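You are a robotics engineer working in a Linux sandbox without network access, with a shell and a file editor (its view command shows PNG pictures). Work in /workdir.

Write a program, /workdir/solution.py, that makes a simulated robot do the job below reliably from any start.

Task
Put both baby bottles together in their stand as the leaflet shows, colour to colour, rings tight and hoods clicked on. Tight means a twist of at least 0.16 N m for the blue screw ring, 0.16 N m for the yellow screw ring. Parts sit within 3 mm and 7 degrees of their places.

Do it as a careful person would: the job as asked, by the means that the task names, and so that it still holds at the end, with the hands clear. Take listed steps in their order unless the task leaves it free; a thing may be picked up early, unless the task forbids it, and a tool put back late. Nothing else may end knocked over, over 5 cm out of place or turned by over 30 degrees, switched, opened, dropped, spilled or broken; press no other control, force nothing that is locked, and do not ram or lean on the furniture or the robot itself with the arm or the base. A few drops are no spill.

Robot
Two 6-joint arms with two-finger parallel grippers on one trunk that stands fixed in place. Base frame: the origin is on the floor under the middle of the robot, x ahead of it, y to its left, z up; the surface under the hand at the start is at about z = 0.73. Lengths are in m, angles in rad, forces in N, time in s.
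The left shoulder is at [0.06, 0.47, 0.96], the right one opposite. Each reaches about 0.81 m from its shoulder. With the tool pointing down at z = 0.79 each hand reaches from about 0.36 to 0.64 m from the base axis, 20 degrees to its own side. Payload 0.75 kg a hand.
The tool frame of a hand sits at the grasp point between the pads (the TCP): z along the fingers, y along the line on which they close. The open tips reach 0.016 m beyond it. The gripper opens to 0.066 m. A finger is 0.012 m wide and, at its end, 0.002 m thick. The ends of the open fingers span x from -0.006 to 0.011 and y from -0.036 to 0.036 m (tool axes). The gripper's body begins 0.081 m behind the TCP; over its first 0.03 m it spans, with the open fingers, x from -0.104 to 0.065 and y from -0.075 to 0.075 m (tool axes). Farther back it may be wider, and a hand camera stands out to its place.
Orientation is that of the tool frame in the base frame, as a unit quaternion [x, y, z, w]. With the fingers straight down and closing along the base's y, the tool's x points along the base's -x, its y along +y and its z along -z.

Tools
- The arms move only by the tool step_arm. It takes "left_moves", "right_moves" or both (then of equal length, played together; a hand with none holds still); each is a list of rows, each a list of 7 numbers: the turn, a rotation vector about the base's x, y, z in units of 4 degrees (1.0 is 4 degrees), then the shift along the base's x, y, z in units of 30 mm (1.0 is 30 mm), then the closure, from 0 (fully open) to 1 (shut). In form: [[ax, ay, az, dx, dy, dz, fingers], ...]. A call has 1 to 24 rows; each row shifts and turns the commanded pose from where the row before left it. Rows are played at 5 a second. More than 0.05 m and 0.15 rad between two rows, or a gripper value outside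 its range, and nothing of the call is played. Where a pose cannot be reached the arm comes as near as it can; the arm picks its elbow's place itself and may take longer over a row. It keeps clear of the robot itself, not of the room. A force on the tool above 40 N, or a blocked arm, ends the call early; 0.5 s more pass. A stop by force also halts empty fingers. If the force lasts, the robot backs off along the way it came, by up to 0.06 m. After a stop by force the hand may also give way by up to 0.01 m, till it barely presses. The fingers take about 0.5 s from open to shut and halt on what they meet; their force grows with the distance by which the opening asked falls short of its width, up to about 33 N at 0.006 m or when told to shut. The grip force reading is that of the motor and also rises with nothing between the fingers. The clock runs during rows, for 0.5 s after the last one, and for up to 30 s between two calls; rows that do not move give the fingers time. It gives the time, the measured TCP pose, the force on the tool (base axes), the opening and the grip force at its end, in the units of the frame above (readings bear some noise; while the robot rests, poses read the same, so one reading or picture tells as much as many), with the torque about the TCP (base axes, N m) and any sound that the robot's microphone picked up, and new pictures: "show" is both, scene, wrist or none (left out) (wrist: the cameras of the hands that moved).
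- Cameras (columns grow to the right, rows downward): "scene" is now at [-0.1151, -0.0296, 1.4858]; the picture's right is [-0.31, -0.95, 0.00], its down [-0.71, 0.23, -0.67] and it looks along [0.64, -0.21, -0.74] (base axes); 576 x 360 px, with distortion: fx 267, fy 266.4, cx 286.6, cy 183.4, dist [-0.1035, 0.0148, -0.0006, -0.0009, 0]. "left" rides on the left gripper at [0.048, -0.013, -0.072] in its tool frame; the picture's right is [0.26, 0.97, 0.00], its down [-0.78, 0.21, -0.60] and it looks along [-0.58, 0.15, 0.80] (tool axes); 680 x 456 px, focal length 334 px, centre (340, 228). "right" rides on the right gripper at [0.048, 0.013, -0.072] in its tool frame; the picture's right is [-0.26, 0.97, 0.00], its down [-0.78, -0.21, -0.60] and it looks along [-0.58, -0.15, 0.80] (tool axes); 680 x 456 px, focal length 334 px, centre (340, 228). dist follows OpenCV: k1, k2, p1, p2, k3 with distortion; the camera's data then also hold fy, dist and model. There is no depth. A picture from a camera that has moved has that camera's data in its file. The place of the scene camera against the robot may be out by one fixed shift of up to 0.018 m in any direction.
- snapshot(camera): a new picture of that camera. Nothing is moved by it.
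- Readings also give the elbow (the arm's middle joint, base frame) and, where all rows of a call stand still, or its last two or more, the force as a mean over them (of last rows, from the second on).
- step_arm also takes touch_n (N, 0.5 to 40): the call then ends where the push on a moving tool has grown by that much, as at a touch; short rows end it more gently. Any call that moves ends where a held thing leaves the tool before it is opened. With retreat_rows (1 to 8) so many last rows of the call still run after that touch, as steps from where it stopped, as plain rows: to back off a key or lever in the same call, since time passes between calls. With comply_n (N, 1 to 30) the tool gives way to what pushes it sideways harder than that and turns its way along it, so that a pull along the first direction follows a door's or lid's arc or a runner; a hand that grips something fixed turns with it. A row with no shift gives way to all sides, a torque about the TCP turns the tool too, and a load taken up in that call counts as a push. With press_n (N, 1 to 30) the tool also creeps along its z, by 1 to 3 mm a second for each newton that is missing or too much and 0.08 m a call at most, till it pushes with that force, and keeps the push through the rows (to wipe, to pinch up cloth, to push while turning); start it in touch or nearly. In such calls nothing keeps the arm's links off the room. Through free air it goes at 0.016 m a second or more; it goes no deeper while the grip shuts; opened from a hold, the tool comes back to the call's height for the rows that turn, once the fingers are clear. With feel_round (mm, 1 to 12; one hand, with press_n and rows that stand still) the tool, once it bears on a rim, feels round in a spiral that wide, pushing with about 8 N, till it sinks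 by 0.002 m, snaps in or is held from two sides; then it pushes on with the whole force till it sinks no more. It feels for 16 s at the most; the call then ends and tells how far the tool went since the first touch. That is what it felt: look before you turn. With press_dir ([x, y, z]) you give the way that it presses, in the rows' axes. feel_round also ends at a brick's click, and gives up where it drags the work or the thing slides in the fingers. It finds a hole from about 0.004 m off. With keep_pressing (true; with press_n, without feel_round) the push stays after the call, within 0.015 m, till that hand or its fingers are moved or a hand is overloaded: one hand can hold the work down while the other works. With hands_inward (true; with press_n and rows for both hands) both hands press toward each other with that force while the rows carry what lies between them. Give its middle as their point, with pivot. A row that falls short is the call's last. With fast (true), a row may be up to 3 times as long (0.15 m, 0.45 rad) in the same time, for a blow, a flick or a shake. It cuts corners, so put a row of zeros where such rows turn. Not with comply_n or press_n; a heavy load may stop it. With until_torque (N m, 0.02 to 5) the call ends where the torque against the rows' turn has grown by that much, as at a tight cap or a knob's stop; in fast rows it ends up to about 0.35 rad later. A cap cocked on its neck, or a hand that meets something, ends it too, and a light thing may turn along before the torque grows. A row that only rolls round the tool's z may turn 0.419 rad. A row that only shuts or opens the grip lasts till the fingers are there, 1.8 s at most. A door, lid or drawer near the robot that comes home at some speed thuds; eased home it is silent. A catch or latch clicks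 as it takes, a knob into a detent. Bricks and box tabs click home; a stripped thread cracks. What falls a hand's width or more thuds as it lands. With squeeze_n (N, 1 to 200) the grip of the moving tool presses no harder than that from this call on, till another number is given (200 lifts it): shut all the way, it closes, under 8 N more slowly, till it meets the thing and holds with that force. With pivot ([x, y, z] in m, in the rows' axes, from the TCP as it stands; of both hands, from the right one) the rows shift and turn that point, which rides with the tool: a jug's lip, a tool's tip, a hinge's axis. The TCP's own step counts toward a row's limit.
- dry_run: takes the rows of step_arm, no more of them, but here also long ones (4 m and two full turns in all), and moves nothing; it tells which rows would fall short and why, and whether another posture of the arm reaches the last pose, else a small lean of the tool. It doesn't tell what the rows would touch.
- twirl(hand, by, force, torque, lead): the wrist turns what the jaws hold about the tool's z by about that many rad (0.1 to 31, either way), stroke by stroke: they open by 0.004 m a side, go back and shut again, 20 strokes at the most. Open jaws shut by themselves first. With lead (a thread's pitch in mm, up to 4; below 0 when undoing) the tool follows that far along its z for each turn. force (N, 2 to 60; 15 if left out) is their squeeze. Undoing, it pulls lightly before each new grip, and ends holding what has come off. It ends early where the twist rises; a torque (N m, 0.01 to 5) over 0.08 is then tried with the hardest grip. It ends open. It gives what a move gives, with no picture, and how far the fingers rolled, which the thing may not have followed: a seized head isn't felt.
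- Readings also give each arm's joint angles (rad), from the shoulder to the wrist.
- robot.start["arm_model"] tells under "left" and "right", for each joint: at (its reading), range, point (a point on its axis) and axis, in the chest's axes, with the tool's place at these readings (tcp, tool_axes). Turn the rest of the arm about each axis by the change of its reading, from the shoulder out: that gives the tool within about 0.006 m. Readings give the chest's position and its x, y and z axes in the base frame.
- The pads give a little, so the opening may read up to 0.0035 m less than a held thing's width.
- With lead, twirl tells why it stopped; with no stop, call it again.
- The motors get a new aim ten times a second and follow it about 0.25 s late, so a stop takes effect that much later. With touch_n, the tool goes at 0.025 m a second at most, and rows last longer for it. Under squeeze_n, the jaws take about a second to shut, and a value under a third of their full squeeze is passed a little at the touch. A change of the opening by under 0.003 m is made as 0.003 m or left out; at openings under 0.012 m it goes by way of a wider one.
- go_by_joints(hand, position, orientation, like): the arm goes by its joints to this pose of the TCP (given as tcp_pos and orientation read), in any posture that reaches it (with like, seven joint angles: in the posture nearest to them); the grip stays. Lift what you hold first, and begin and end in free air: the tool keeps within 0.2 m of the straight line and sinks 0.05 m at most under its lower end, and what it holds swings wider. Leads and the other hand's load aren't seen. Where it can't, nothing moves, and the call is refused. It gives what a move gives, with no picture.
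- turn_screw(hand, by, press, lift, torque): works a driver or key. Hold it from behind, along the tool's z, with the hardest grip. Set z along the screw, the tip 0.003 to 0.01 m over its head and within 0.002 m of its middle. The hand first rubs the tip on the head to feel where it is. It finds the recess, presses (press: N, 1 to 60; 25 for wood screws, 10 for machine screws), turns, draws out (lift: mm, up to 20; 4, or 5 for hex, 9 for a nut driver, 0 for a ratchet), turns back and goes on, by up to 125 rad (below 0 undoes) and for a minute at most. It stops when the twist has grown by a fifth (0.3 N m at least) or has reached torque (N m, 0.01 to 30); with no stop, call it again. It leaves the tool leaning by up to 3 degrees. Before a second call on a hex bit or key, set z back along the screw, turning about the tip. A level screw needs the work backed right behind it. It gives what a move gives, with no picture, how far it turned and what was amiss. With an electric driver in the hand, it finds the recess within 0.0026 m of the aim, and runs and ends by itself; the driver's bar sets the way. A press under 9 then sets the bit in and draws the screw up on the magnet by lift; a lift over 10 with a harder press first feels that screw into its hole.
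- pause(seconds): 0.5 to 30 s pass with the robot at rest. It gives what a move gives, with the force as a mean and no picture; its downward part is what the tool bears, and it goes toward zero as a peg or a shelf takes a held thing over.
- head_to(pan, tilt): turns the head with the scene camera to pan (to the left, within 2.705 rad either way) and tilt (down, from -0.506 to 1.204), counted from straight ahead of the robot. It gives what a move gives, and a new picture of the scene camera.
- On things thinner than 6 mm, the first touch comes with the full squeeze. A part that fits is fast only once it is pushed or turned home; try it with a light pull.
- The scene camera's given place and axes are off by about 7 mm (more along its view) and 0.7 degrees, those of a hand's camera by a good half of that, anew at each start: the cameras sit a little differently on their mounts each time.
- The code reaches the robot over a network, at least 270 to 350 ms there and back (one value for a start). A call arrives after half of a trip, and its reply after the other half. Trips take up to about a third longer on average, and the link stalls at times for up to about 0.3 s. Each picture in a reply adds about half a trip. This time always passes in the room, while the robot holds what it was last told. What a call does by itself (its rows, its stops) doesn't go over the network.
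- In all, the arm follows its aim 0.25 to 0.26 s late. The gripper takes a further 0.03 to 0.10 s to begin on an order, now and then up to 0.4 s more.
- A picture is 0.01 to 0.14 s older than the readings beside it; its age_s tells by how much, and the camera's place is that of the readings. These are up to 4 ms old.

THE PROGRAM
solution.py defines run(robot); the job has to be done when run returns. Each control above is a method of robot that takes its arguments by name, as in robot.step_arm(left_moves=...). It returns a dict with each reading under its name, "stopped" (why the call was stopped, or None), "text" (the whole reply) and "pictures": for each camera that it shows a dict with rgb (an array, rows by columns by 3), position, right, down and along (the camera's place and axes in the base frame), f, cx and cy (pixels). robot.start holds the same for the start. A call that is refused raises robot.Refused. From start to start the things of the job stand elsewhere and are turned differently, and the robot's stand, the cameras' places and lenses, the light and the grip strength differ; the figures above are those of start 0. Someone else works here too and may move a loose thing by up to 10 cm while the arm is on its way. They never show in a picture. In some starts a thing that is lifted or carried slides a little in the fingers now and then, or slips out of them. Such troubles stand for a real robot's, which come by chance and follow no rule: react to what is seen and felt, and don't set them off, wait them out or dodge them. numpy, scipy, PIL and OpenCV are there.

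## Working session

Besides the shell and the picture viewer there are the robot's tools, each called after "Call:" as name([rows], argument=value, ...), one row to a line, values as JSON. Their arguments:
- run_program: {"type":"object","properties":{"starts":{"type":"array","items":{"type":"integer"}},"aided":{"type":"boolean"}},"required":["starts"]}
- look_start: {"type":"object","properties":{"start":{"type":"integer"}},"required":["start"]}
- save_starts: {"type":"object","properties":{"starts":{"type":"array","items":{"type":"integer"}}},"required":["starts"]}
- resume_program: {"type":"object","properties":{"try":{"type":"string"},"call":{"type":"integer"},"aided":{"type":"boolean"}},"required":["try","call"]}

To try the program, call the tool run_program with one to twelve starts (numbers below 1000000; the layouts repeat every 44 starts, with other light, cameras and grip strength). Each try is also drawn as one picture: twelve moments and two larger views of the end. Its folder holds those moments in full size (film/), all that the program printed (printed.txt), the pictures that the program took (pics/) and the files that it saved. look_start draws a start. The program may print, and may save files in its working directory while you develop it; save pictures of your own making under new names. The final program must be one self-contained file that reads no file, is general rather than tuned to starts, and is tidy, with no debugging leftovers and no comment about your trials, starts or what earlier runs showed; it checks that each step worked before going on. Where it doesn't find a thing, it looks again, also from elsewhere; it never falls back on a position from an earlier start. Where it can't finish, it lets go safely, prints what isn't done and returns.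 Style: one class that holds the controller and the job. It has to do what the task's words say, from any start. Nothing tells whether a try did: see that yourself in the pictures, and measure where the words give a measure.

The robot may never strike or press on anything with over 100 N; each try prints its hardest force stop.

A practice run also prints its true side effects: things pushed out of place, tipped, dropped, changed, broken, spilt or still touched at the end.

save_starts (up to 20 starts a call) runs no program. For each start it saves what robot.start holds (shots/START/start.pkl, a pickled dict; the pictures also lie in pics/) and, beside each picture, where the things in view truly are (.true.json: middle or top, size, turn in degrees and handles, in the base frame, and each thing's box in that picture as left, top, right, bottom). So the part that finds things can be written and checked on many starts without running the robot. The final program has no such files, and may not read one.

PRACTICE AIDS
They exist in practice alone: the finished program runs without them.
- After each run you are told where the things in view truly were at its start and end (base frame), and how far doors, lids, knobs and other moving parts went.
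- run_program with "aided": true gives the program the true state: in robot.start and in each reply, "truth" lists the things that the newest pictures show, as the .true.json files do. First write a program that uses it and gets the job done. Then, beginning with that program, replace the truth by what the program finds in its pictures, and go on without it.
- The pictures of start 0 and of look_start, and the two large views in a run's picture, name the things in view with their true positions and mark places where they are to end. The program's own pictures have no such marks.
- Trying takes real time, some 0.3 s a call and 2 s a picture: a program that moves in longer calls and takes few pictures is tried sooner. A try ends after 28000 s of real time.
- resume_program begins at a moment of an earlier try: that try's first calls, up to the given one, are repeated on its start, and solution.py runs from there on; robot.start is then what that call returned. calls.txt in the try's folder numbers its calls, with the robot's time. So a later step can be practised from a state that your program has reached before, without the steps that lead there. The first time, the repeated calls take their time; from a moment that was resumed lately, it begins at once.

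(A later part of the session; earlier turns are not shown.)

```bash
cd /workdir; cat dev/p1.py
```

```text
"""Puts two baby bottles together in their stand: bottles, teats, screw rings, hoods.

The hand cameras calibrate the arms against the parts. Every part is then fitted to the pictures
as a solid of revolution: before it is gripped, while it is held, and after it is let go.
"""
from types import SimpleNamespace

import cv2
import numpy as np
from scipy.spatial.transform import Rotation

UP = np.array([0.0, 0.0, 1.0])
TABLE_Z, BOARD_Z = 0.73, 0.74
WORK_AREA = np.array([[0.16, -0.66], [0.70, 0.45]])

SHOULDER = {"left": np.array([0.06, 0.47, 0.96]), "right": np.array([0.06, -0.47, 0.96])}
PARK = {"left": np.array([0.30, 0.44, 1.05]), "right": np.array([0.30, -0.47, 1.05])}
UPPER_ARM, FOREARM, HAND, UPPER_ARM_BEND = 0.30594, 0.30, 0.1997, 0.1974
REACH, FINGERTIP, OPENING = 0.593, 0.016, 0.066
JOINT_RANGE = np.array([[-2.2, -0.3, 0.1, -1.9, 0.3, -2.85], [2.2, 1.2, 2.6, 1.9, 2.1, 2.85]])
SAG = np.array([0, 0.013, 0.004, 0, 0, 0])
STIFFNESS = np.array([120.0, 230.0, 200.0, 25.0, 40.0, 15.0])
# Joint offsets, the camera's shift and turn on its mount, the shift of the arm's base.
CALIBRATION_SPREAD = np.array([.012, .008, .008, .04, .04, .05] + [.004] * 3 + [.007] * 3 + [.007, .004, .002])

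COLOURS = ("blue", "yellow", "tan", "green", "white", "dark")
DARK = COLOURS.index("dark")
SOCKET_AT = {"blue": np.array([0, 0.055, 0.008]), "yellow": np.array([0, -0.055, 0.008])}

# In the leaflet's order. Heights count from the part's foot: low is where the fingertips end, and the fingers cross
# the axis a depth behind their tips. Seat is the height over the bottle's foot at which the part is let go; it is
# lined up for the last time at gap over that, and is clear of everything under it at clear.
PARTS = {
    "bottle": SimpleNamespace(low=0.058, depth=0.012, width=0.054, squeeze=20, seat=0.0, gap=0.036, clear=0.045,
                              within=0.0012, rests=(1.57, np.pi)),
    "teat": SimpleNamespace(low=0.0125, depth=0.003, width=0.0316, squeeze=6, seat=0.1058, gap=0.011, clear=0.035,
                            within=0.0008, rests=(0.96, 1.97)),
    "ring": SimpleNamespace(low=0.003, depth=0.003, width=0.054, squeeze=20, seat=0.107, gap=0.014, clear=0.056,
                            within=0.0006, rests=(1.57, np.pi)),
    "hood": SimpleNamespace(low=0.008, depth=0.010, width=0.0528, squeeze=10, seat=0.1148, gap=0.012, clear=0.050,
                            within=0.0006, rests=(1.57, np.pi)),
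}
COLLAR = SimpleNamespace(low=0.0152, depth=0.001, width=0.0465)
RING_HOME, PITCH, SCREW_PRESS = 0.1005, 0.003, 28.0


# Geometry

def unit(v):
    return v / np.maximum(np.linalg.norm(v, axis=-1, keepdims=True), 1e-12)


def sigmoid(x):
    return 1 / (1 + np.exp(-np.clip(x, -30, 30)))


def turn(vector):
    return cv2.Rodrigues(np.asarray(vector, float))[0]


def turn_of(matrix):
    return Rotation.from_matrix(matrix).as_rotvec()


def about_y(a):
    c, s = np.cos(a), np.sin(a)
    return np.array([[c, 0, s], [0, 1, 0], [-s, 0, c]])


def about_z(a):
    c, s = np.cos(a), np.sin(a)
    return np.array([[c, -s, 0], [s, c, 0], [0, 0, 1]])


def turn_between(a, b):
    axis = np.cross(a, b)
    if np.linalg.norm(axis) < 1e-9:
        return np.eye(3) if a @ b > 0 else about_y(np.pi)
    return turn(unit(axis) * np.arctan2(np.linalg.norm(axis), a @ b))


def tilt_of(axes):
    return np.arccos(np.clip(axes[2, 2], -1, 1))


def compose(a, b):
    """The pose b, given in the frame a, in the frame that a is given in. A pose is a point and axes."""
    return a[0] + a[1] @ b[0], a[1] @ b[1]


def invert(pose):
    return -pose[0] @ pose[1], pose[1].T


def raised(pose, height):
    return pose[0] + height * UP, pose[1]


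def bearing(hand, p):
    return np.arctan2(p[1] - SHOULDER[hand][1], p[0] - SHOULDER[hand][0])


# The arm

def tool_axes(heading, lean):
    """Fingers down, closing across the heading, their tips leaning along it."""
    return about_z(heading) @ about_y(np.pi - lean)


def grasp_of(hold, lean):
    """The tool's pose in the frame of a part that it grips."""
    depth = max(hold.depth, 0.009 * np.sin(lean) ** 4)
    crossing = hold.low + 0.006 * abs(np.sin(lean)) + depth * max(np.cos(lean), 0)
    axes = tool_axes(0, lean)
    return crossing * UP - (FINGERTIP - depth) * axes[:, 2], axes


def forward(hand, q):
    waist = about_z(q[0])
    forearm = waist @ about_y(q[1] + q[2])
    axes = forearm @ about_z(q[3]) @ about_y(q[4]) @ about_z(q[5])
    elbow = SHOULDER[hand] + UPPER_ARM * waist @ about_y(q[1] + UPPER_ARM_BEND)[:, 2]
    return elbow + FOREARM * forearm[:, 2] + HAND * axes[:, 2], axes


def inverse(hand, p, axes):
    wrist = p - HAND * axes[:, 2] - SHOULDER[hand]
    d = np.clip(np.linalg.norm(wrist), 0.05, UPPER_ARM + FOREARM - 0.003)
    waist = np.arctan2(wrist[1], wrist[0])
    slope = np.arctan2(np.hypot(wrist[0], wrist[1]), wrist[2])
    upper = slope - np.arccos((UPPER_ARM ** 2 + d * d - FOREARM ** 2) / (2 * UPPER_ARM * d))
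    fore = slope + np.arccos((FOREARM ** 2 + d * d - UPPER_ARM ** 2) / (2 * FOREARM * d))
    rest = (about_z(waist) @ about_y(fore)).T @ axes
    roll, pitch = np.arctan2(rest[1, 2], rest[0, 2]), np.arccos(np.clip(rest[2, 2], -1, 1))
    rest = (about_z(roll) @ about_y(pitch)).T @ rest
    shoulder = upper - UPPER_ARM_BEND
    return np.array([waist, shoulder, fore - shoulder, roll, pitch, np.arctan2(rest[1, 0], rest[0, 0])])


def jacobian(hand, q):
    p, axes = forward(hand, q)
    moved = [forward(hand, q + d) for d in np.eye(6) * 1e-5]
    return np.column_stack([np.r_[a - p, turn_of(b @ axes.T)] for a, b in moved]) / 1e-5


def camera_mount(hand):
    side = 1 if hand == "right" else -1
    right, along = unit(np.array([-0.256 * side, 0.9666, 0])), unit(np.array([-0.5767, -0.153 * side, 0.8027]))
    down = unit(np.cross(along, right))
    return np.array([0.0485, 0.013 * side, -0.0724]), np.column_stack([np.cross(down, along), down, along])


def gripper_points():
    """Points that span the open gripper, in its tool frame."""
    fingers = [(x, side * (OPENING / 2 + thick), FINGERTIP - s) for s in np.arange(0, 0.09, 0.011) for side in (-1, 1)
               for x in (-0.006 - 0.15 * s, 0.006 + 0.25 * s) for thick in (0, 0.003 + 0.38 * s)]
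    boxes = [((-0.035, -0.075, -0.12), (0.035, 0.075, -0.081)), ((-0.104, -0.045, -0.13), (0.04, 0.045, -0.081)),
             ((0.035, -0.035, -0.12), (0.07, 0.035, -0.068)), ((-0.05, -0.04, -0.22), (0.04, 0.04, -0.13))]
    grids = [np.meshgrid(*(np.linspace(a, b, 2 + int((b - a) / 0.03)) for a, b in zip(*box))) for box in boxes]
    return np.vstack([fingers] + [np.reshape(grid, (3, -1)).T for grid in grids])


GRIPPER = gripper_points()


# The things

def lathe(points, creases=()):
    """A solid of revolution from its section in mm, listed outward along the foot and then upward."""
    rz = np.array(points, float) / 1000
    sides = np.diff(rz, axis=0)
    normal = np.unwrap(np.arctan2(-sides[:, 0], sides[:, 1]))
    samples = [[*(rz[i] + t * side), normal[i]] for i, side in enumerate(sides)
               for t in np.linspace(0, 1, int(np.ceil(np.linalg.norm(side) / 0.003)) + 1)]
    radius, height = rz.max(0)
    section = np.zeros((int(height * 4000) + 4, int(radius * 4000) + 4), np.uint8)
    cv2.fillPoly(section, [np.round(rz * 64000).astype(np.int32)], 1, shift=4)
    section = cv2.erode(section, np.ones((3, 3), np.uint8), borderType=cv2.BORDER_REPLICATE) > 0
    hull = [(r * np.cos(a), r * np.sin(a), z) for r, z in rz if r > 0 for a in np.arange(12) * np.pi / 6]
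    return SimpleNamespace(round=True, radius=radius, height=height, samples=np.array(samples), section=section,
                           hull=np.array(hull), creases=[(*rz[i], normal[i - 1], normal[i]) for i in creases])


def slab(length, width, height):
    return SimpleNamespace(round=False, half=np.array([length, width]) / 2000, height=height / 1000)


SHAPES = {
    "bottle": lathe([(0, 0), (24, 0), (27, 3), (27, 89.5), (21.2, 101), (21.2, 112), (18.8, 112), (18.8, 4), (0, 4)], (5, 6)),
    "teat": lathe([(0, 0), (17, 0), (17, 6.4), (21.4, 6.4), (21.4, 9.5), (15.8, 9.5), (15.8, 20), (14.1, 26.2), (10.4, 31),
                   (5.5, 33.5), (6.4, 43.5), (5.4, 47.1), (2.9, 49.1), (0, 49.5)], (4,)),
    "ring": lathe([(22.5, 15.3), (22.5, 0), (27.1, 0), (27.1, 14), (23.6, 14), (23.6, 21), (16.5, 21), (16.5, 15.3),
                   (22.5, 15.3)], (3, 5, 6)),
    "hood": lathe([(0, 0), (26.6, 0), (26.1, 30), (21, 42.3), (13.5, 47.5), (0, 48)]),
    "socket": lathe([(28, 0), (31.5, 0), (31.5, 30), (28, 30), (28, 0)], (2, 3)),
    "stand": slab(90, 200, 8),
    "board": slab(300, 560, 10),
}


def make_thing(kind, colour, p=(0, 0, 0), axes=np.eye(3)):
    pieces = [(SHAPES[kind], colour, np.zeros(3))]
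    if kind == "stand":
        pieces += [(SHAPES["socket"], shade, at) for shade, at in SOCKET_AT.items()]
    return SimpleNamespace(kind=kind, colour=colour, name=f"{colour} {kind}", p=np.array(p, float), R=np.array(axes),
                           shape=SHAPES[kind], pieces=pieces, squash=np.ones(3), prior=None)


def middle_of(thing):
    return thing.p + thing.R[:, 2] * thing.shape.height / 2


def lowest(thing):
    return thing.p[2] + (thing.shape.hull @ thing.R[2]).min()


def highest(thing):
    return max(thing.p[2] + ((shape.hull + offset) @ thing.R[2]).max() for shape, _, offset in thing.pieces if shape.round)


def set_prior(thing, shift, tilt):
    """How far a thing may be from its present pose, along and about its own axes, in m and rad."""
    spread = np.r_[np.broadcast_to(shift, 3), np.broadcast_to(tilt, 2), 1e-3 if thing.shape.round else 0.1]
    thing.prior = thing.p.copy(), thing.R.copy(), spread


def distance_to(thing, points):
    """The least distance of the points from the boxes and cylinders that enclose a thing."""
    least = np.inf
    for shape, _, offset in thing.pieces:
        local = (points - thing.p) @ thing.R - offset
        aside = np.hypot(local[:, 0], local[:, 1]) - shape.radius if shape.round else (abs(local[:, :2]) - shape.half).max(1)
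        beyond = abs(local[:, 2] - shape.height / 2) - shape.height / 2
        least = min(least, np.where((aside > 0) & (beyond > 0), np.hypot(aside, beyond), np.maximum(aside, beyond)).min())
    return least


def hidden_by(shape, points, eye):
    """Which points the solid hides from the eye, both in the solid's frame."""
    hidden = np.zeros(len(points), bool)
    length = np.linalg.norm(eye - points, axis=1)
    d = (eye - points) / length[:, None]
    a = (d[:, :2] ** 2).sum(1) + 1e-12
    b = (points[:, :2] * d[:, :2]).sum(1)
    root = b * b - a * ((points[:, :2] ** 2).sum(1) - shape.radius ** 2)
    half = np.sqrt(np.maximum(root, 0))
    rise = np.where(abs(d[:, 2]) < 1e-9, 1e-9, d[:, 2])
    low, high = np.sort([-points[:, 2] / rise, (shape.height - points[:, 2]) / rise], axis=0)
    enter = np.maximum(np.maximum((-b - half) / a, low), 0.0008)
    leave = np.minimum(np.minimum((half - b) / a, high), length)
    k = np.flatnonzero((root > 0) & (leave > enter))
    if len(k):
        steps = enter[k, None] + (leave - enter)[k, None] * np.linspace(0, 1, 40)
        at = points[k, None] + steps[..., None] * d[k, None]
        r = np.minimum((np.hypot(at[..., 0], at[..., 1]) * 4000 + 0.5).astype(int), shape.section.shape[1] - 1)
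        z = (at[..., 2] * 4000 + 0.5).astype(int)
        hidden[k] = (shape.section[np.clip(z, 0, shape.section.shape[0] - 1), r] & (z > 0)).any(1)
    return hidden


def slab_contour(shape, eye):
    points, normals = [], []
    for axis in (0, 1):
        for side in (-1, 1):
            if side * eye[axis] < shape.half[axis]:
                along = np.arange(0.008 - shape.half[1 - axis], shape.half[1 - axis] - 0.007, 0.006)
                edge = np.full((len(along), 3), shape.height)
                edge[:, axis], edge[:, 1 - axis] = side * shape.half[axis], along
                normal = unit(np.cross(np.eye(3)[1 - axis], edge - eye))
                points.append(edge)
                normals.append(normal * np.sign(normal[:, axis] * side)[:, None])
    points = np.vstack(points)
    return points, np.vstack(normals), np.ones(len(points), bool)


def contour(shape, eye, count):
    """Edge points as the eye sees them, the normals of their planes of sight, and which are silhouette."""
    if not shape.round:
        return slab_contour(shape, eye)
    distance, facing_eye = max(np.hypot(eye[0], eye[1]), 1e-6), np.arctan2(eye[1], eye[0])
    r, z, angle = shape.samples.T
    nr, nz = np.cos(angle), np.sin(angle)
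    phi = (np.arange(count) + 0.5) * 2 * np.pi / count - np.pi
    facing = nr[:, None] * (distance * np.cos(phi) - r[:, None]) + (nz * (eye[2] - z))[:, None]
    step = np.hypot(np.diff(r), np.diff(z))
    i, j = np.nonzero((facing[:-1] * facing[1:] < 0) & ((step < 1e-9) & (np.diff(angle) > 0))[:, None])
    t = facing[i, j] / (facing[i, j] - facing[i + 1, j])
    cosine = (nr * r - nz * (eye[2] - z)) / np.maximum(nr * distance, 1e-9)
    k = np.flatnonzero((abs(cosine) < 1) & (np.r_[0, step] > 1e-9))
    at = np.r_[i, k, k]
    around = np.r_[phi[j], np.arccos(cosine[k]), -np.arccos(cosine[k])] + facing_eye
    outward = np.r_[nr[i] * (1 - t) + nr[i + 1] * t, nr[k], nr[k]]
    upward = np.r_[nz[i] * (1 - t) + nz[i + 1] * t, nz[k], nz[k]]
    points = [np.column_stack([r[at] * np.cos(around), r[at] * np.sin(around), z[at]])]
    normals = [unit(np.column_stack([outward * np.cos(around), outward * np.sin(around), upward]))]
    for radius, height, *faces in shape.creases:
        seen = [np.cos(a) * (distance * np.cos(phi) - radius) + np.sin(a) * (eye[2] - height) > 0 for a in faces]
        around = phi[seen[0] & seen[1]] + facing_eye
        circle = np.column_stack([radius * np.cos(around), radius * np.sin(around), np.full(len(around), height)])
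        points.append(circle)
        normals.append(unit(np.cross(np.cross(UP, circle), circle - eye)))
    silhouette = np.arange(sum(map(len, points))) < len(at)
    points, normals = np.vstack(points), np.vstack(normals)
    k = ~hidden_by(shape, points + normals * silhouette[:, None] * 0.0002, eye)
    return points[k], normals[k], silhouette[k]


# Pictures

def colour_maps(rgb):
    """How much each pixel looks like each of COLOURS, from 0 to 255, once the light's cast is taken out."""
    smooth = cv2.GaussianBlur(rgb.astype(np.float32), (0, 0), 1.0)
    logs, light = np.log(smooth + 5), smooth.mean(2)
    red, blue = logs[..., 0] - logs[..., 1], logs[..., 2] - logs[..., 1]
    grey = (abs(red - 0.03) < 0.13) & (abs(blue + 0.1) < 0.14)
    grey &= light > 0.6 * np.percentile(light[::4, ::4], 97)
    cast = (np.median(red[grey]), np.median(blue[grey])) if grey.sum() > 2000 else (0.03, -0.1)
    red, blue = red - np.float32(cast[0]), blue - np.float32(cast[1])
    light = light / np.float32(np.percentile(light[grey], 70) if grey.sum() > 2000 else 125)
    vivid = sigmoid((np.hypot(red, blue) - 0.2) / 0.03) * sigmoid((light - 0.13) / 0.015)
    maps = [sigmoid((blue - red - 0.3) / 0.04) * sigmoid((blue - 0.04) / 0.03),
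            sigmoid((-blue - 0.44) / 0.04) * sigmoid((red + 0.06) / 0.03),
            sigmoid((red - 0.11) / 0.015) * sigmoid((blue + 0.48) / 0.03) * sigmoid((-blue - 0.17) / 0.03),
            sigmoid((-red - 0.17) / 0.03) * sigmoid((-0.03 - blue) / 0.03),
            sigmoid((light - 0.5) / 0.05) * (1 - vivid),
            sigmoid((0.32 - light) / 0.025) * (1 - vivid)]
    return (np.array(maps) * 255).astype(np.uint8)


def project(view, points):
    local = (points - view.p) @ view.R
    return local[..., :2] / np.maximum(local[..., 2:], 1e-3) * view.f + view.centre


def on_level(view, pixels, z):
    """Where the rays through these pixels reach the height z."""
    rays = np.column_stack([(pixels - view.centre) / view.f, np.ones(len(pixels))]) @ view.R.T
    return view.p + rays * (z - view.p[2]) / np.minimum(rays[:, 2:], -1e-3)


def pixels_per_metre(view, p):
    return view.f / max((p - view.p) @ view.R[:, 2], 0.06)


def likeness(view, colour, pixels):
    """The colour maps at these pixels, from 0 to 1; outside the picture all counts as hidden."""
    x, y = np.rint(pixels[..., 0]).astype(int), np.rint(pixels[..., 1]).astype(int)
    height, width = view.maps.shape[1:]
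    inside = (x >= 0) & (y >= 0) & (x < width) & (y < height)
    value = view.maps[colour, np.clip(y, 0, height - 1), np.clip(x, 0, width - 1)] / np.float32(255)
    return np.where(inside, value, np.equal(colour, DARK))


def covered(view, things, margin=5):
    """The pixels that the round pieces of these things take up."""
    mask = np.zeros(view.maps.shape[1:], np.uint8)
    for thing in things:
        for shape, _, offset in thing.pieces:
            if shape.round and (thing.p + thing.R @ offset - view.p) @ view.R[:, 2] > 0.02:
                pixels = project(view, (shape.hull + offset) @ thing.R.T + thing.p)
                cv2.fillConvexPoly(mask, cv2.convexHull(np.clip(pixels, -5000, 5000).astype(np.int32)), 1)
    return cv2.dilate(mask, np.ones((2 * margin + 1,) * 2, np.uint8)) > 0


def outline(view, thing, others=(), count=60):
    """The edges of a thing that the view should show, less what the others hide."""
    eye = (view.p - thing.p) @ thing.R / thing.squash
    parts = []
    for shape, colour, offset in thing.pieces:
        points, normals, silhouette = contour(shape, eye - offset, count)
        parts.append((points + offset, normals, silhouette, np.full(len(points), COLOURS.index(colour)),
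                      np.full(len(points), len(parts))))
    points, normals, silhouette, colour, piece = (np.concatenate(x) for x in zip(*parts))
    points, normals = points * thing.squash, normals / thing.squash
    world = points @ thing.R.T + thing.p
    pixels = project(view, world)
    size = np.array(view.maps.shape[:0:-1])
    k = (pixels > 3).all(1) & (pixels < size - 4).all(1) & ((world - view.p) @ view.R[:, 2] > 0.02)
    sight = unit(thing.p - view.p)
    for other in [thing] + [other for other in others if other is not thing]:
        if thing.shape.round and np.linalg.norm(np.cross(other.p - view.p, sight)) > 0.2:
            continue
        for index, (shape, _, offset) in enumerate(other.pieces):
            free = k & (piece != index) if other is thing else k
            if shape.round and free.any():
                k[free] = ~hidden_by(shape, (world[free] - other.p) @ other.R - offset, (view.p - other.p) @ other.R - offset)
    return SimpleNamespace(points=points[k], pixels=pixels[k], silhouette=silhouette[k], colour=colour[k],
                           normals=unit((normals[k] @ thing.R.T @ view.R)[:, :2]))


def match_edges(view, thing, others, span):
    """Looks across each expected edge, span pixels either way, for the edge in the picture."""
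    line = outline(view, thing, others)
    if not len(line.points):
        return None
    step = 0.5 if span <= 4 else 1.0
    offsets = np.arange(-span - step, span + step + 0.01, step)
    across, along = line.normals[:, None], line.normals[:, None, ::-1] * [-1, 1]
    at = line.pixels[:, None] + offsets[:, None] * across
    inner, outer = (sum(cv2.remap(view.image, (at + d * across + k * along).astype(np.float32), None, cv2.INTER_LINEAR,
                                  borderMode=cv2.BORDER_REPLICATE) / np.float32(300) for k in (-1.5, 0, 1.5)) for d in (-0.8, 0.8))
    slope = np.linalg.norm(inner - outer, axis=2)
    contrast = slope / (np.linalg.norm(inner + outer, axis=2) / 2 + 30)
    own_inside, own_outside = (likeness(view, line.colour[:, None], at + d * across) for d in (-2.5, 2.5))
    clear = 1 - likeness(view, DARK, at + 3 * across)
    plausible = own_inside * np.where(line.silhouette[:, None], (1 - 0.6 * own_outside) * clear, own_outside)
    peak = np.zeros(slope.shape, bool)
    peak[:, 1:-1] = (slope[:, 1:-1] >= slope[:, :-2]) & (slope[:, 1:-1] > slope[:, 2:])
    score = peak * plausible * np.minimum(contrast / 0.12, 1 + contrast) * np.exp(-0.5 * (offsets / span) ** 2)
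    i, j = np.arange(len(at)), np.clip(score.argmax(1), 1, len(offsets) - 2)
    before, top, after = slope[i, j - 1], slope[i, j], slope[i, j + 1]
    shift = offsets[j] + step * np.clip(0.5 * (before - after) / np.minimum(before - 2 * top + after, -1e-6), -0.5, 0.5)
    k = score[i, j] > 0.12
    visible = line.silhouette & (likeness(view, DARK, line.pixels + 3 * line.normals) < 0.5)
    weights = np.minimum(score[i, j], 1)[k]
    return SimpleNamespace(view=view, thing=thing, points=line.points[k], normals=line.normals[k], scale=span / 4,
                           pixels=(line.pixels + shift[:, None] * line.normals)[k],
                           weights=weights * 4 / max(1, np.sqrt(weights.sum() / 12)) / max(1, span / 2) ** 2,
                           expected=visible.sum(), confirmed=(visible & k & (abs(shift) < 1.8)).sum())


def match_blob(view, thing, others, distance):
    """The shift in the picture, by up to that distance, at which the thing's silhouette best encloses its colour."""
    line = outline(view, thing, others, 32)
    k = np.flatnonzero(line.silhouette & (line.colour < 3))
    if len(k) < 12:
        return None
    k = k[::1 + len(k) // 70]
    span = min(distance * pixels_per_metre(view, thing.p), 80)
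    step = max(2, span / 12)
    steps = np.arange(-(span // step), span // step + 1) * step
    shifts = np.stack(np.meshgrid(steps, steps), -1).reshape(-1, 1, 2)
    inner, outer = (line.pixels[k] + d * max(3, step) * line.normals[k] + shifts for d in (-1, 1))
    score = ((likeness(view, line.colour[k], inner) - likeness(view, line.colour[k], outer))
             * (1 - likeness(view, DARK, outer))).mean(1)
    best = np.argmax(score - 0.05 * (shifts[:, 0] ** 2).sum(1) / span ** 2)
    if score[best] < 0.25:
        return None
    middle = line.points[k].mean(0)
    pixel = project(view, middle @ thing.R.T + thing.p) + shifts[best, 0]
    return SimpleNamespace(view=view, thing=thing, points=np.array([middle] * 2), normals=np.eye(2), scale=2 * step,
                           pixels=np.array([pixel] * 2), weights=np.full(2, score[best] / 4), score=score[best],
                           shift=shifts[best, 0], count=line.silhouette.sum())


def twist_equations(match):
    """Normal equations of a match for a shift and a turn of its thing about the base's origin."""
    view, thing = match.view, match.thing
    world = match.points @ thing.R.T + thing.p
    local = (world - view.p) @ view.R
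    miss = ((project(view, world) - match.pixels) * match.normals).sum(1)
    depth = np.maximum(local[:, 2:], 0.01)
    slant = -(match.normals * local[:, :2] / depth).sum(1)
    gradient = np.column_stack([match.normals, slant]) * view.f / depth @ view.R.T
    rows = np.column_stack([gradient, np.cross(world, gradient)])
    weights = match.weights / (1 + (miss / match.scale) ** 2)
    return (rows.T * weights) @ rows, rows.T @ (weights * miss)


def twist_about(p, axes):
    """Maps a shift of p along the given axes and a turn about them to a twist about the origin."""
    return np.block([[axes, np.cross(p, axes.T).T], [np.zeros((3, 3)), axes]])
```

```bash
cd /workdir; cat dev/p2.py
```

```text
class BottleJob:
    """The controller and the job. A step that fails raises RuntimeError; the job then looks again and retries."""

    def __init__(self, robot):
        self.robot, self.reading = robot, robot.start
        self.arms = {hand: SimpleNamespace(calibration=np.zeros(15), aim=forward(hand, self.joints(hand) - SAG),
                                           closure=0.0, load=None, grasp=None) for hand in SHOULDER}
        self.rng = np.random.default_rng(0)
        self.scene_error = np.zeros(6)
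        self.board, self.stand = make_thing("board", "green"), make_thing("stand", "white")
        self.loose = [make_thing(kind, "tan" if kind == "teat" else colour) for kind in PARTS for colour in SOCKET_AT]
        self.things = []
        self.stacks = {}
        self.done = set()
        self.sounds = ""

    # Kinematics

    def joints(self, hand):
        axes = Rotation.from_quat(self.reading[hand + "_orientation"]).as_matrix()
        return inverse(hand, np.array(self.reading[hand + "_tcp_pos"]), axes)

    def tool(self, hand, q=None, calibration=None):
        """The true pose of the tool at these joint readings."""
        c = self.arms[hand].calibration if calibration is None else calibration
        p, axes = forward(hand, (self.joints(hand) if q is None else q) + c[:6])
        return p + c[12:], axes

    def camera(self, hand, q, calibration=None):
        c = self.arms[hand].calibration if calibration is None else calibration
        offset, mount = camera_mount(hand)
        return compose(self.tool(hand, q, c), (offset + c[6:9], turn(c[9:12]) @ mount))

    def joints_for(self, hand, pose):
        c = self.arms[hand].calibration
        return inverse(hand, pose[0] - c[12:], pose[1]) - c[:6]

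    def line(self, hand, pose, step=0.03, start=None):
        """Joint waypoints along a straight line of the tool."""
        p, axes = start or self.tool(hand)
        shift, rotation = pose[0] - p, turn_of(pose[1] @ axes.T)
        count = int(max(1, np.ceil(np.linalg.norm(shift) / step), np.ceil(np.linalg.norm(rotation) / 0.1)))
        return [self.joints_for(hand, (p + shift * t, turn(rotation * t) @ axes)) for t in np.arange(1, count + 1) / count]

    @staticmethod
    def sweep(hand, start, end):
        """Joint waypoints along a straight line of the joints."""
        poses = [forward(hand, start + (end - start) * t) for t in np.linspace(0, 1, 9)]
        need = max(max(np.linalg.norm(b[0] - a[0]) / 0.028, np.linalg.norm(turn_of(b[1] @ a[1].T)) / 0.11)
                   for a, b in zip(poses, poses[1:]))
        count = int(np.ceil(8 * need)) or 1
        return [start + (end - start) * (i + 1) / count for i in range(count)]

    # Room to move

    def ground(self, points):
        on_board = (abs((points - self.board.p) @ self.board.R)[..., :2] < self.board.shape.half).all(-1)
        return np.where(on_board, BOARD_Z, TABLE_Z)

    def room(self, pose, ignore=(), extra=()):
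        """The least distance of the open gripper, and of extra points on it, from the table, the things and the leaflet."""
        local = np.vstack([GRIPPER, *extra])
        points = local @ pose[1].T + pose[0]
        over = points[:, 2] - self.ground(points) + np.where(local[:, 2] > -0.01, 0.012, 0)
        before_leaflet = self.board.p[0] + 0.23 + 0.6 * (points[:, 2] - TABLE_Z) - points[:, 0]
        near = [thing for thing in self.things if thing is not self.board and not any(thing is other for other in ignore)
                and np.linalg.norm(thing.p - pose[0]) < 0.35]
        return min(over.min(), before_leaflet.min() + 0.01, *(distance_to(thing, points) for thing in near))

    def strain(self, hand, pose):
        """How awkward a pose is for the arm; infinite where it can't take it."""
        reach = np.linalg.norm(pose[0] - self.arms[hand].calibration[12:] - HAND * pose[1][:, 2] - SHOULDER[hand])
        if reach > REACH:
            return np.inf
        q = self.joints_for(hand, pose)
        if (q < JOINT_RANGE[0]).any() or (q > JOINT_RANGE[1]).any():
            return np.inf
        return 8 * max(0, reach - 0.56) + 0.6 * max(0, 0.6 - q[4]) + 0.1 * abs(q[3]) + 0.1 * abs(q[5])

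    def effort(self, hand, pose, rise, ignore):
        """The cost of coming down to a pose from that far above it."""
        cost = self.strain(hand, pose)
        if cost < np.inf:
            cost = (cost + self.strain(hand, raised(pose, rise))) / 2 + (np.pi - tilt_of(pose[1])) ** 2
        if cost < np.inf:
            room = min(self.room(raised(pose, height), ignore) for height in (0, 0.025))
            cost += 60 * max(0, 0.015 - room) if room > 0.004 else np.inf
        return cost

    # Motion

    def command_for(self, hand, q, press=0.0):
        """The pose to ask for so that the soft joints rest at q and press down with that force."""
        give = jacobian(hand, q)[2] * press / STIFFNESS if press else 0
        return forward(hand, q - SAG - give)

    def follow(self, hand, path, rest=0, press=0.0, **options):
        """Plays joint waypoints, then that many rows at rest."""
        arm, rows = self.arms[hand], []
        for q, force in zip(path, np.broadcast_to(press, len(path))):
            (p, axes), arm.aim = arm.aim, self.command_for(hand, q, force)
            row = np.r_[turn_of(arm.aim[1] @ axes.T), arm.aim[0] - p]
            count = 1 + int(max(np.linalg.norm(row[:3]) / 0.145, np.linalg.norm(row[3:]) / 0.048))
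            rows += [[*(row / count / np.repeat([np.radians(4), 0.03], 3)).tolist(), arm.closure]] * count
        rows += [[0.0] * 6 + [arm.closure]] * rest
        for first in range(0, len(rows), 24):
            self.reading = self.robot.step_arm(**{hand + "_moves": rows[first:first + 24]}, **options)
            self.log(hand)  #D
            self.sounds += " ".join(line for line in self.reading["text"].splitlines() if line.startswith("heard"))
            if self.reading["stopped"] or "out of reach" in self.reading["text"]:
                arm.aim = forward(hand, self.joints(hand))
                raise RuntimeError(f"the {hand} arm stopped short: {self.reading['stopped'] or 'out of reach'}")

    def grip(self, hand, closure, **options):
        self.arms[hand].closure = closure
        self.follow(hand, [], rest=1, **options)
        return self.reading[hand + "_gripper_width"]

    def trim(self, hand, pose, point=np.zeros(3), gain=1.0):
        """Takes the tool's miss of a pose as an error of the command; gives the miss at a point of the tool."""
        arm, (p, axes), (now, now_axes) = self.arms[hand], pose, self.tool(hand)
        miss = p + axes @ point - now - now_axes @ point
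        rotation = turn_of(axes @ now_axes.T)
        rotation *= gain * (np.linalg.norm(rotation) > 0.012)
        arm.aim = arm.aim[0] - gain * miss + np.cross(rotation, axes @ point), turn(-rotation) @ arm.aim[1]
        return miss

    def settle(self, hand, pose, point=np.zeros(3), within=0.001, tries=5):
        """Comes down to a pose, always the same way for the joints' friction, till a point of the tool is in place."""
        arm = self.arms[hand]
        start = pose[0] + 0.024 * UP + 0.01 * unit(np.cross(UP, pose[0] - SHOULDER[hand])), pose[1]
        corner = raised(pose, 0.014)
        for attempt in range(tries):
            path = self.line(hand, start, 0.015)
            self.follow(hand, path + path[-1:] + self.line(hand, corner, 0.004, start) + self.line(hand, pose, 0.0025, corner), 1)
            miss = self.trim(hand, pose, point, 0)
            askew = np.linalg.norm(turn_of(pose[1] @ self.tool(hand)[1].T))
            self.note(f"      settle {attempt} miss {np.round(miss * 1000, 1)} {askew:.3f}")  #D
            if np.linalg.norm(miss[:2]) < within and abs(miss[2]) < 0.003 and askew < 0.02:
                arm.aim = arm.aim[0] - miss[2] * UP, arm.aim[1]
                return
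            self.trim(hand, pose, point, 0.7 if attempt else 1.0)
        if np.linalg.norm(miss) > 0.006:
            raise RuntimeError(f"the {hand} hand doesn't come to its place")

    def travel(self, hand, goal):
        """Goes to a pose in free air, no higher than the things on the way ask for."""
        arm, start = self.arms[hand], self.tool(hand)
        extra = [arm.load.shape.hull @ arm.grasp[1] + invert(arm.grasp)[0]] if arm.load else []
        wanted = min(0.022, self.room(goal, [arm.load], extra) - 0.003)
        for lift in np.arange(0, 0.3, 0.02):
            first = raised(start, lift)
            last = raised(goal, max(0, first[0][2] - goal[0][2]) if lift else 0)
            across = self.sweep(hand, self.joints_for(hand, first), self.joints_for(hand, last))
            if all(self.room(pose, [arm.load], extra) > wanted for pose in [first] + [self.tool(hand, q) for q in across]):
                break
        else:
            raise RuntimeError(f"the {hand} hand finds no free way")
        rise = self.line(hand, first, 0.015, start) if lift else []
        descent = self.line(hand, goal, 0.02, last) if last[0][2] > goal[0][2] else []
        self.follow(hand, rise + rise[-1:] + across + across[-1:] * 2 + descent, rest=1)
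        if np.linalg.norm(self.tool(hand)[0] - goal[0]) > 0.04:
            raise RuntimeError(f"the {hand} hand was held up on its way")

    def park(self, hand):
        if np.linalg.norm(self.tool(hand)[0] - PARK[hand]) > 0.04:
            self.travel(hand, (PARK[hand], tool_axes(0, 0)))

    def make_way_for(self, hand):
        self.park("left" if hand == "right" else "right")

    # Seeing

    def scene_view(self, pan=-0.1, tilt=0.85):
        self.reading = self.robot.head_to(pan=pan, tilt=tilt)
        picture = self.reading["pictures"]["scene"]
        rgb = np.asarray(picture["rgb"])
        view = SimpleNamespace(hand=None, f=2 * picture["f"], centre=np.array(rgb.shape[1::-1]) - 0.5, error=self.scene_error)
        lens = np.array([[picture["f"], 0, picture["cx"] - 0.5], [0, picture.get("fy", picture["f"]), picture["cy"] - 0.5], [0, 0, 1]])
        straight = np.array([[view.f, 0, view.centre[0]], [0, view.f, view.centre[1]], [0, 0, 1]])
        lookup = cv2.initUndistortRectifyMap(lens, np.array(picture.get("dist", np.zeros(5)), float), None, straight,
                                             (2 * rgb.shape[1], 2 * rgb.shape[0]), cv2.CV_32FC1)
        view.given = np.array(picture["position"]), self.camera_axes(picture)
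        return self.develop(view, cv2.remap(rgb, *lookup, cv2.INTER_CUBIC))

    def hand_view(self, hand):
        self.follow(hand, [], rest=1, show="wrist")
        picture = self.reading["pictures"][hand]
        view = SimpleNamespace(hand=hand, f=picture["f"], centre=np.array([picture["cx"], picture["cy"]]) - 0.5, error=np.zeros(6))
        view.q = inverse(hand, np.array(self.reading[hand + "_tcp_pos"]), self.camera_axes(picture) @ camera_mount(hand)[1].T)
        return self.develop(view, np.asarray(picture["rgb"]))

    @staticmethod
    def camera_axes(picture):
        return Rotation.from_matrix(np.column_stack([picture["right"], picture["down"], picture["along"]])).as_matrix()

    def develop(self, view, rgb):
        self.keep(view, rgb)  #D
        view.image = (cv2.GaussianBlur(rgb.astype(np.float32), (0, 0), 0.7) * 100).astype(np.uint16)
        view.maps = colour_maps(rgb)
        self.aim_view(view)
        return view

    def aim_view(self, view):
        p, axes = self.camera(view.hand, view.q) if view.hand else view.given
        view.p, view.R = p + view.error[:3], turn(view.error[3:]) @ axes

    def look_around(self, hand, points):
        """A picture of each point that the hand can get a view of, each from another side."""
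        self.make_way_for(hand)
        views = []
        for point in points:
            for _ in range(200):
                heading = bearing(hand, point) + self.rng.uniform(-0.7, 0.7)
                axes = tool_axes(heading, self.rng.uniform(-0.1, 0.55)) @ about_z(self.rng.choice([-1.4, -0.7, 0, 0, 0.7, 1.4]))
                sight = axes @ [self.rng.uniform(-0.5, -0.25), self.rng.uniform(-0.2, 0.2), 1]
                offset = axes @ camera_mount(hand)[0]
                height = max(0.92, point[2] + 0.1) + self.rng.uniform(0, 0.06)
                pose = point + sight * (height + offset[2] - point[2]) / sight[2] - offset, axes
                if self.strain(hand, pose) < 0.45 and self.room(pose) > 0.035:
                    self.travel(hand, pose)
                    views.append(self.hand_view(hand))
                    break
        return views

    def adjust(self, matches, things, calibrate=False):
        """One Gauss-Newton step on the things' poses and, if asked, on the arms' calibration and each view's own error."""
        matches = [match for match in matches if match is not None and len(match.points)]
        views = list({id(match.view): match.view for match in matches}.values()) if calibrate else []
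        column, spreads, misses = {}, [], []

        def add(key, spread, miss):
            column[key] = slice(len(spreads), len(spreads) + len(spread))
            spreads.extend(spread)
            misses.extend(miss)

        for thing in things:
            p, axes, spread = thing.prior
            rotation = turn_of(turn_between(axes[:, 2], thing.R[:, 2]) if thing.shape.round else thing.R @ axes.T)
            add(id(thing), spread, np.r_[(thing.p - p) @ thing.R, rotation @ thing.R])
        for hand in self.arms if calibrate else ():
            add(hand, CALIBRATION_SPREAD, self.arms[hand].calibration)
        for view in views:
            add(id(view), np.repeat((0.0003, 0.001) if view.hand else (0.015, 0.015), 3), view.error)
        normal = np.diag(np.array(spreads) ** -2.0)
        gradient = normal @ misses
        motions = {}
        for view in views:
            motion = np.zeros((6, len(spreads)))
            motion[:, column[id(view)]] = np.eye(6)
            if view.hand:
                p, axes = self.camera(view.hand, view.q)
                for i, d in enumerate(np.eye(15) * 1e-5):
                    moved, turned = self.camera(view.hand, view.q, self.arms[view.hand].calibration + d)
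                    motion[:, column[view.hand].start + i] = np.r_[moved - p, turn_of(turned @ axes.T)] / 1e-5
            motions[id(view)] = twist_about(view.p, np.eye(3)) @ motion
        for match in matches:
            motion = -motions[id(match.view)] if calibrate else np.zeros((6, len(spreads)))
            motion[:, column[id(match.thing)]] = twist_about(match.thing.p, match.thing.R)
            square, slope = twist_equations(match)
            used = np.flatnonzero(motion.any(0))
            normal[np.ix_(used, used)] += motion[:, used].T @ square @ motion[:, used]
            gradient += motion.T @ slope
        step = -np.linalg.solve(normal, gradient)
        for thing in things:
            change = step[column[id(thing)]]
            thing.p, thing.R = thing.p + thing.R @ change[:3], thing.R @ turn(change[3:])
        for hand in self.arms if calibrate else ():
            self.arms[hand].calibration = self.arms[hand].calibration + step[column[hand]]
        for view in views:
            view.error = view.error + step[column[id(view)]]
            self.aim_view(view)

    def fit(self, views, things, distances=(), spans=(10, 6, 4, 3, 2), calibrate=False):
        """Fits the things to the pictures, by colour within the distances, then by edges within the spans.

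        Gives the share of each one's outline that the pictures confirm."""
        for distance in distances:
            matches = [match_blob(view, thing, self.things, distance) for view in views for thing in things]
            for _ in range(6 if calibrate else 3):
                self.adjust(matches, things, calibrate)
            for view in views:
                self.aim_view(view)
        for span in spans:
            matches = [match_edges(view, thing, self.things, span) for view in views for thing in things]
            for _ in range(3):
                self.adjust(matches, things, calibrate)
        own = [[match for match in matches if match is not None and match.thing is thing] for thing in things]
        return [sum(match.confirmed for match in some) / max(30, sum(match.expected for match in some)) for some in own]

    def knows(self, thing):
        return any(thing is other for other in self.things)

    def forget(self, thing):
        self.things = [other for other in self.things if other is not thing]

    def near_edge(self, p):
        outside = (abs((p - self.board.p) @ self.board.R)[:2] - self.board.shape.half).max()
        return abs(outside) < 0.03

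    def guesses(self, view, thing, attitudes):
        """Poses on the table at which the thing would explain a patch of its colour, best first."""
        shape, colour, offset = thing.pieces[-1]
        patches = np.where(covered(view, self.things), 0, view.maps[COLOURS.index(colour)])
        scale = pixels_per_metre(view, on_level(view, view.centre[None], BOARD_Z)[0].clip([0.2, -0.5, 0], [0.6, 0.3, 1]))
        step = max(3, int(0.014 * scale))
        rows, columns = np.nonzero(cv2.blur(patches, (3 * step, 3 * step))[::step, ::step] > 50)
        pixels = np.column_stack([columns, rows]) * step
        found = []
        for axes in attitudes:
            middle = axes @ (offset + UP * shape.height / 2)
            foot = -(shape.hull @ axes[2]).min() if thing.shape.round else 0
            places = on_level(view, pixels, BOARD_Z + foot + middle[2])
            for pixel, place in zip(pixels, places):
                if (place[:2] > WORK_AREA[0]).all() and (place[:2] < WORK_AREA[1]).all():
                    level = self.ground(place) + foot + middle[2]
                    thing.p, thing.R = on_level(view, pixel[None], level)[0] - middle, axes
                    match = match_blob(view, thing, self.things, 0.009)
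                    if match is not None:
                        p = on_level(view, (pixel + match.shift)[None], level)[0] - middle
                        found.append((match.score * min(1, match.count / 30), p, axes))
        best = []
        for _, p, axes in sorted(found, key=lambda guess: -guess[0]):
            if len(best) < 3 and all(np.linalg.norm(p - a) > 0.015 or np.linalg.norm(axes - b) > 0.9 for a, b in best):
                best.append((p, axes))
        return best

    def locate(self, thing, views):
        """Fits a thing that is roughly placed; one that seems to stand flat is set on what it stands on."""
        flat = not thing.shape.round or (not any(view.hand for view in views) and tilt_of(thing.R) < 0.01)
        set_prior(thing, [0.012, 0.012, 0.0005 if flat else 0.005], 0.003 if flat else 0.25)
        share, = self.fit(views, [thing], (0.012,), (12, 8, 6, 4, 3, 2))
        if not flat and tilt_of(thing.R) < 0.07 and abs(lowest(thing) - self.ground(thing.p)) < 0.004:
            thing.p, thing.R = np.r_[middle_of(thing)[:2], self.ground(thing.p)], np.eye(3)
            set_prior(thing, [0.003, 0.003, 0.0003], 0.001)
            share, = self.fit(views, [thing], spans=(4, 3, 2))
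        return share

    def search(self, thing, views, upright=True, enough=0.5):
        """Looks for a thing among what the known things don't explain, and adds it to them if it is found."""
        self.forget(thing)
        if thing is self.stand:
            attitudes = [self.board.R @ about_z(a) for a in np.arange(24) * np.pi / 12]
        elif upright:
            attitudes = [np.eye(3)]
        else:
            attitudes = [about_z(a) @ about_y(tilt) for tilt in PARTS[thing.kind].rests
                         for a in np.arange(1 if tilt > 3 else 12) * np.pi / 6]
        best, before = (0, thing.p, thing.R), (thing.p, thing.R)
        for view in views:
            for thing.p, thing.R in self.guesses(view, thing, attitudes):
                share = self.locate(thing, views)
                self.note(f"      guess {thing.name} {share:.2f} {np.round(thing.p, 3)} {tilt_of(thing.R):.2f}")  #D
                best = max(best, (share, thing.p, thing.R), key=lambda fit: fit[0])
                if share > enough + 0.2:
                    break
            if best[0] > enough + 0.1:
                break
        thing.p, thing.R = best[1:] if best[0] > enough else before
        if best[0] > enough:
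            self.things.append(thing)
        return best[0] > enough

    def find_board(self, scene):
        rows, columns = np.nonzero(cv2.erode(scene.maps[COLOURS.index("green")], np.ones((3, 3), np.uint8)) > 150)
        points = on_level(scene, np.column_stack([columns, rows]), BOARD_Z)[:, :2]
        points = points[(points > WORK_AREA[0]).all(1) & (points < WORK_AREA[1]).all(1)]
        if len(points) < 2000:
            return False
        low, high = np.percentile(points, [0.5, 99.5], axis=0)
        self.board.p, self.board.R = np.r_[(low + high) / 2, TABLE_Z], np.eye(3)
        set_prior(self.board, [0.02, 0.02, 0.0005], 0.002)
        self.fit([scene], [self.board], spans=(20, 12, 6, 3))
        self.things = [self.board]
        return True

    def overview(self, scene):
        if not (self.find_board(scene) and self.search(self.stand, [scene], enough=0.35)):
            return False
        for part in self.loose:
            self.search(part, [scene], enough=0.45)
        return True

    def calibrate(self, views, distances):
        """Fits both arms and all known things to the pictures together, and drops the things that they don't bear out."""
        for thing in self.things:
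            level = not thing.shape.round or (tilt_of(thing.R) < 0.05 and not self.near_edge(thing.p))
            set_prior(thing, [0.02, 0.02, 0.0004 if level else 0.006], 0.002 if level else 0.2)
        shares = self.fit(views, self.things, distances, (10, 6, 4, 3, 2) if distances else (4, 3, 2), calibrate=True)
        self.note("calibrate " + " ".join(f"{t.name} {s:.2f}" for t, s in zip(self.things, shares)))  #D
        self.things = [thing for thing, share in zip(self.things, shares) if share > 0.45 or not thing.shape.round]
        return np.median(shares) > 0.5

    def identify(self, scene, views):
        """Calibrates the arms and finds the parts."""
        if not self.calibrate([scene] + views, (0.035, 0.012)):
            return False
        for upright in (True, False):
            for part in self.loose:
                if not self.knows(part):
                    self.search(part, views, upright)
        self.calibrate([scene] + views, ())
        self.scene_error = scene.error
        for part in self.loose:
            if self.knows(part):
                self.locate(part, views)
        return True

    def survey(self):
        for hand in self.arms:
            self.travel(hand, (PARK[hand], tool_axes(0, 0)))
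        for pan, tilt in ((-0.1, 0.85), (0.1, 0.95), (-0.3, 0.95)):
            scene = self.scene_view(pan, tilt)
            if not self.overview(scene):
                continue
            views = []
            for hand, side in (("right", -1), ("left", 1)):
                places = np.column_stack([np.resize([0.05, -0.04, 0.1], 9), side * np.linspace(0.24, -0.08, 9), np.full(9, 0.03)])
                views += self.look_around(hand, self.board.p + places)
            self.dump_survey(scene, views)  #D
            if self.identify(scene, views):
                return
            for arm in self.arms.values():
                arm.calibration = np.zeros(15)
            self.park("left")
        raise RuntimeError("the stand and the parts weren't found")
```

```bash
cd /workdir; cat dev/dbg2.py dev/build.py dev/r_survey.py dev/mont.py
```

```text
import pickle, time, os
np.set_printoptions(linewidth=200, suppress=True, legacy="1.25")
def _note(self, text):
    with open("notes.txt", "a") as f: print(text, file=f)
def _log(self, hand):
    self.calls = getattr(self, "calls", 0) + 1
    r = self.reading
    for t in r.get("truth") or []:
        self.__dict__.setdefault("truth", {})
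    if r["stopped"] or "heard" in r["text"]:
        self.note(f"   ! t={r['t']} {r['stopped']} {[l for l in r['text'].splitlines() if l.startswith('heard')]}")
def _keep(self, view, rgb):
    view.png = cv2.imencode(".png", rgb, [cv2.IMWRITE_PNG_COMPRESSION, 1])[1]
    view.truth = self.reading.get("truth"); view.t = self.reading.get("t")
def _slim(v): return SimpleNamespace(**{k: x for k, x in vars(v).items() if k not in ("image", "maps")})
def _dump_survey(self, scene, views):
    pickle.dump((_slim(scene), [_slim(v) for v in views]), open("survey.pkl", "wb"))
    if getattr(self, "only_survey", False): raise SystemExit
BottleJob.note, BottleJob.log, BottleJob.keep, BottleJob.dump_survey = _note, _log, _keep, _dump_survey
import sys, re, os
d='/workdir/dev/'
parts=[open(d+f).read() for f in ('p1.py','p2.py','p3.py') if os.path.exists(d+f)]
s=''.join(parts)
open(d+'job.py','w').write(s+'\n\n'+open(d+'dbg2.py').read())
clean=''.join(l for l in s.splitlines(True) if not l.rstrip().endswith('#D'))
open(d+'clean.py','w').write(clean)
if len(sys.argv)>1:
    if sys.argv[1]=='clean': open('/workdir/solution.py','w').write(clean)
    else: open('/workdir/solution.py','w').write(open(d+'job.py').read()+(open(d+sys.argv[1]).read() if sys.argv[1]!='debug' else ''))
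def run(robot):
    J=BottleJob(robot); J.only_survey=True; t0=time.process_time()
    try: J.survey()
    except SystemExit: pass
    J.note(f'cpu {time.process_time()-t0:.1f}')
import sys, cv2, numpy as np
def mont(files,out='/workdir/tmp/m.png',cols=3,scale=1.0,flip=True,gain=1.4,labels=None):
    ims=[]
    for i,f in enumerate(files):
        im=cv2.imread(f) if isinstance(f,str) else f
        if flip and im.shape[1]==680: im=im[::-1,::-1]
        im=cv2.resize(im,(int(680*scale),int(456*scale)),interpolation=cv2.INTER_AREA if scale<1 else cv2.INTER_CUBIC)
        im=np.clip(im*gain,0,255).astype(np.uint8)
        lab=labels[i] if labels else (f.split('/')[-1] if isinstance(f,str) else '')
        cv2.putText(im,lab,(5,15),0,0.5,(0,255,255),1)
        ims.append(im)
    while len(ims)%cols: ims.append(np.zeros_like(ims[0]))
    cv2.imwrite(out,np.vstack([np.hstack(ims[i:i+cols]) for i in range(0,len(ims),cols)]))
if __name__=='__main__':
    mont(sys.argv[3:],cols=int(sys.argv[1]),scale=float(sys.argv[2]))
```

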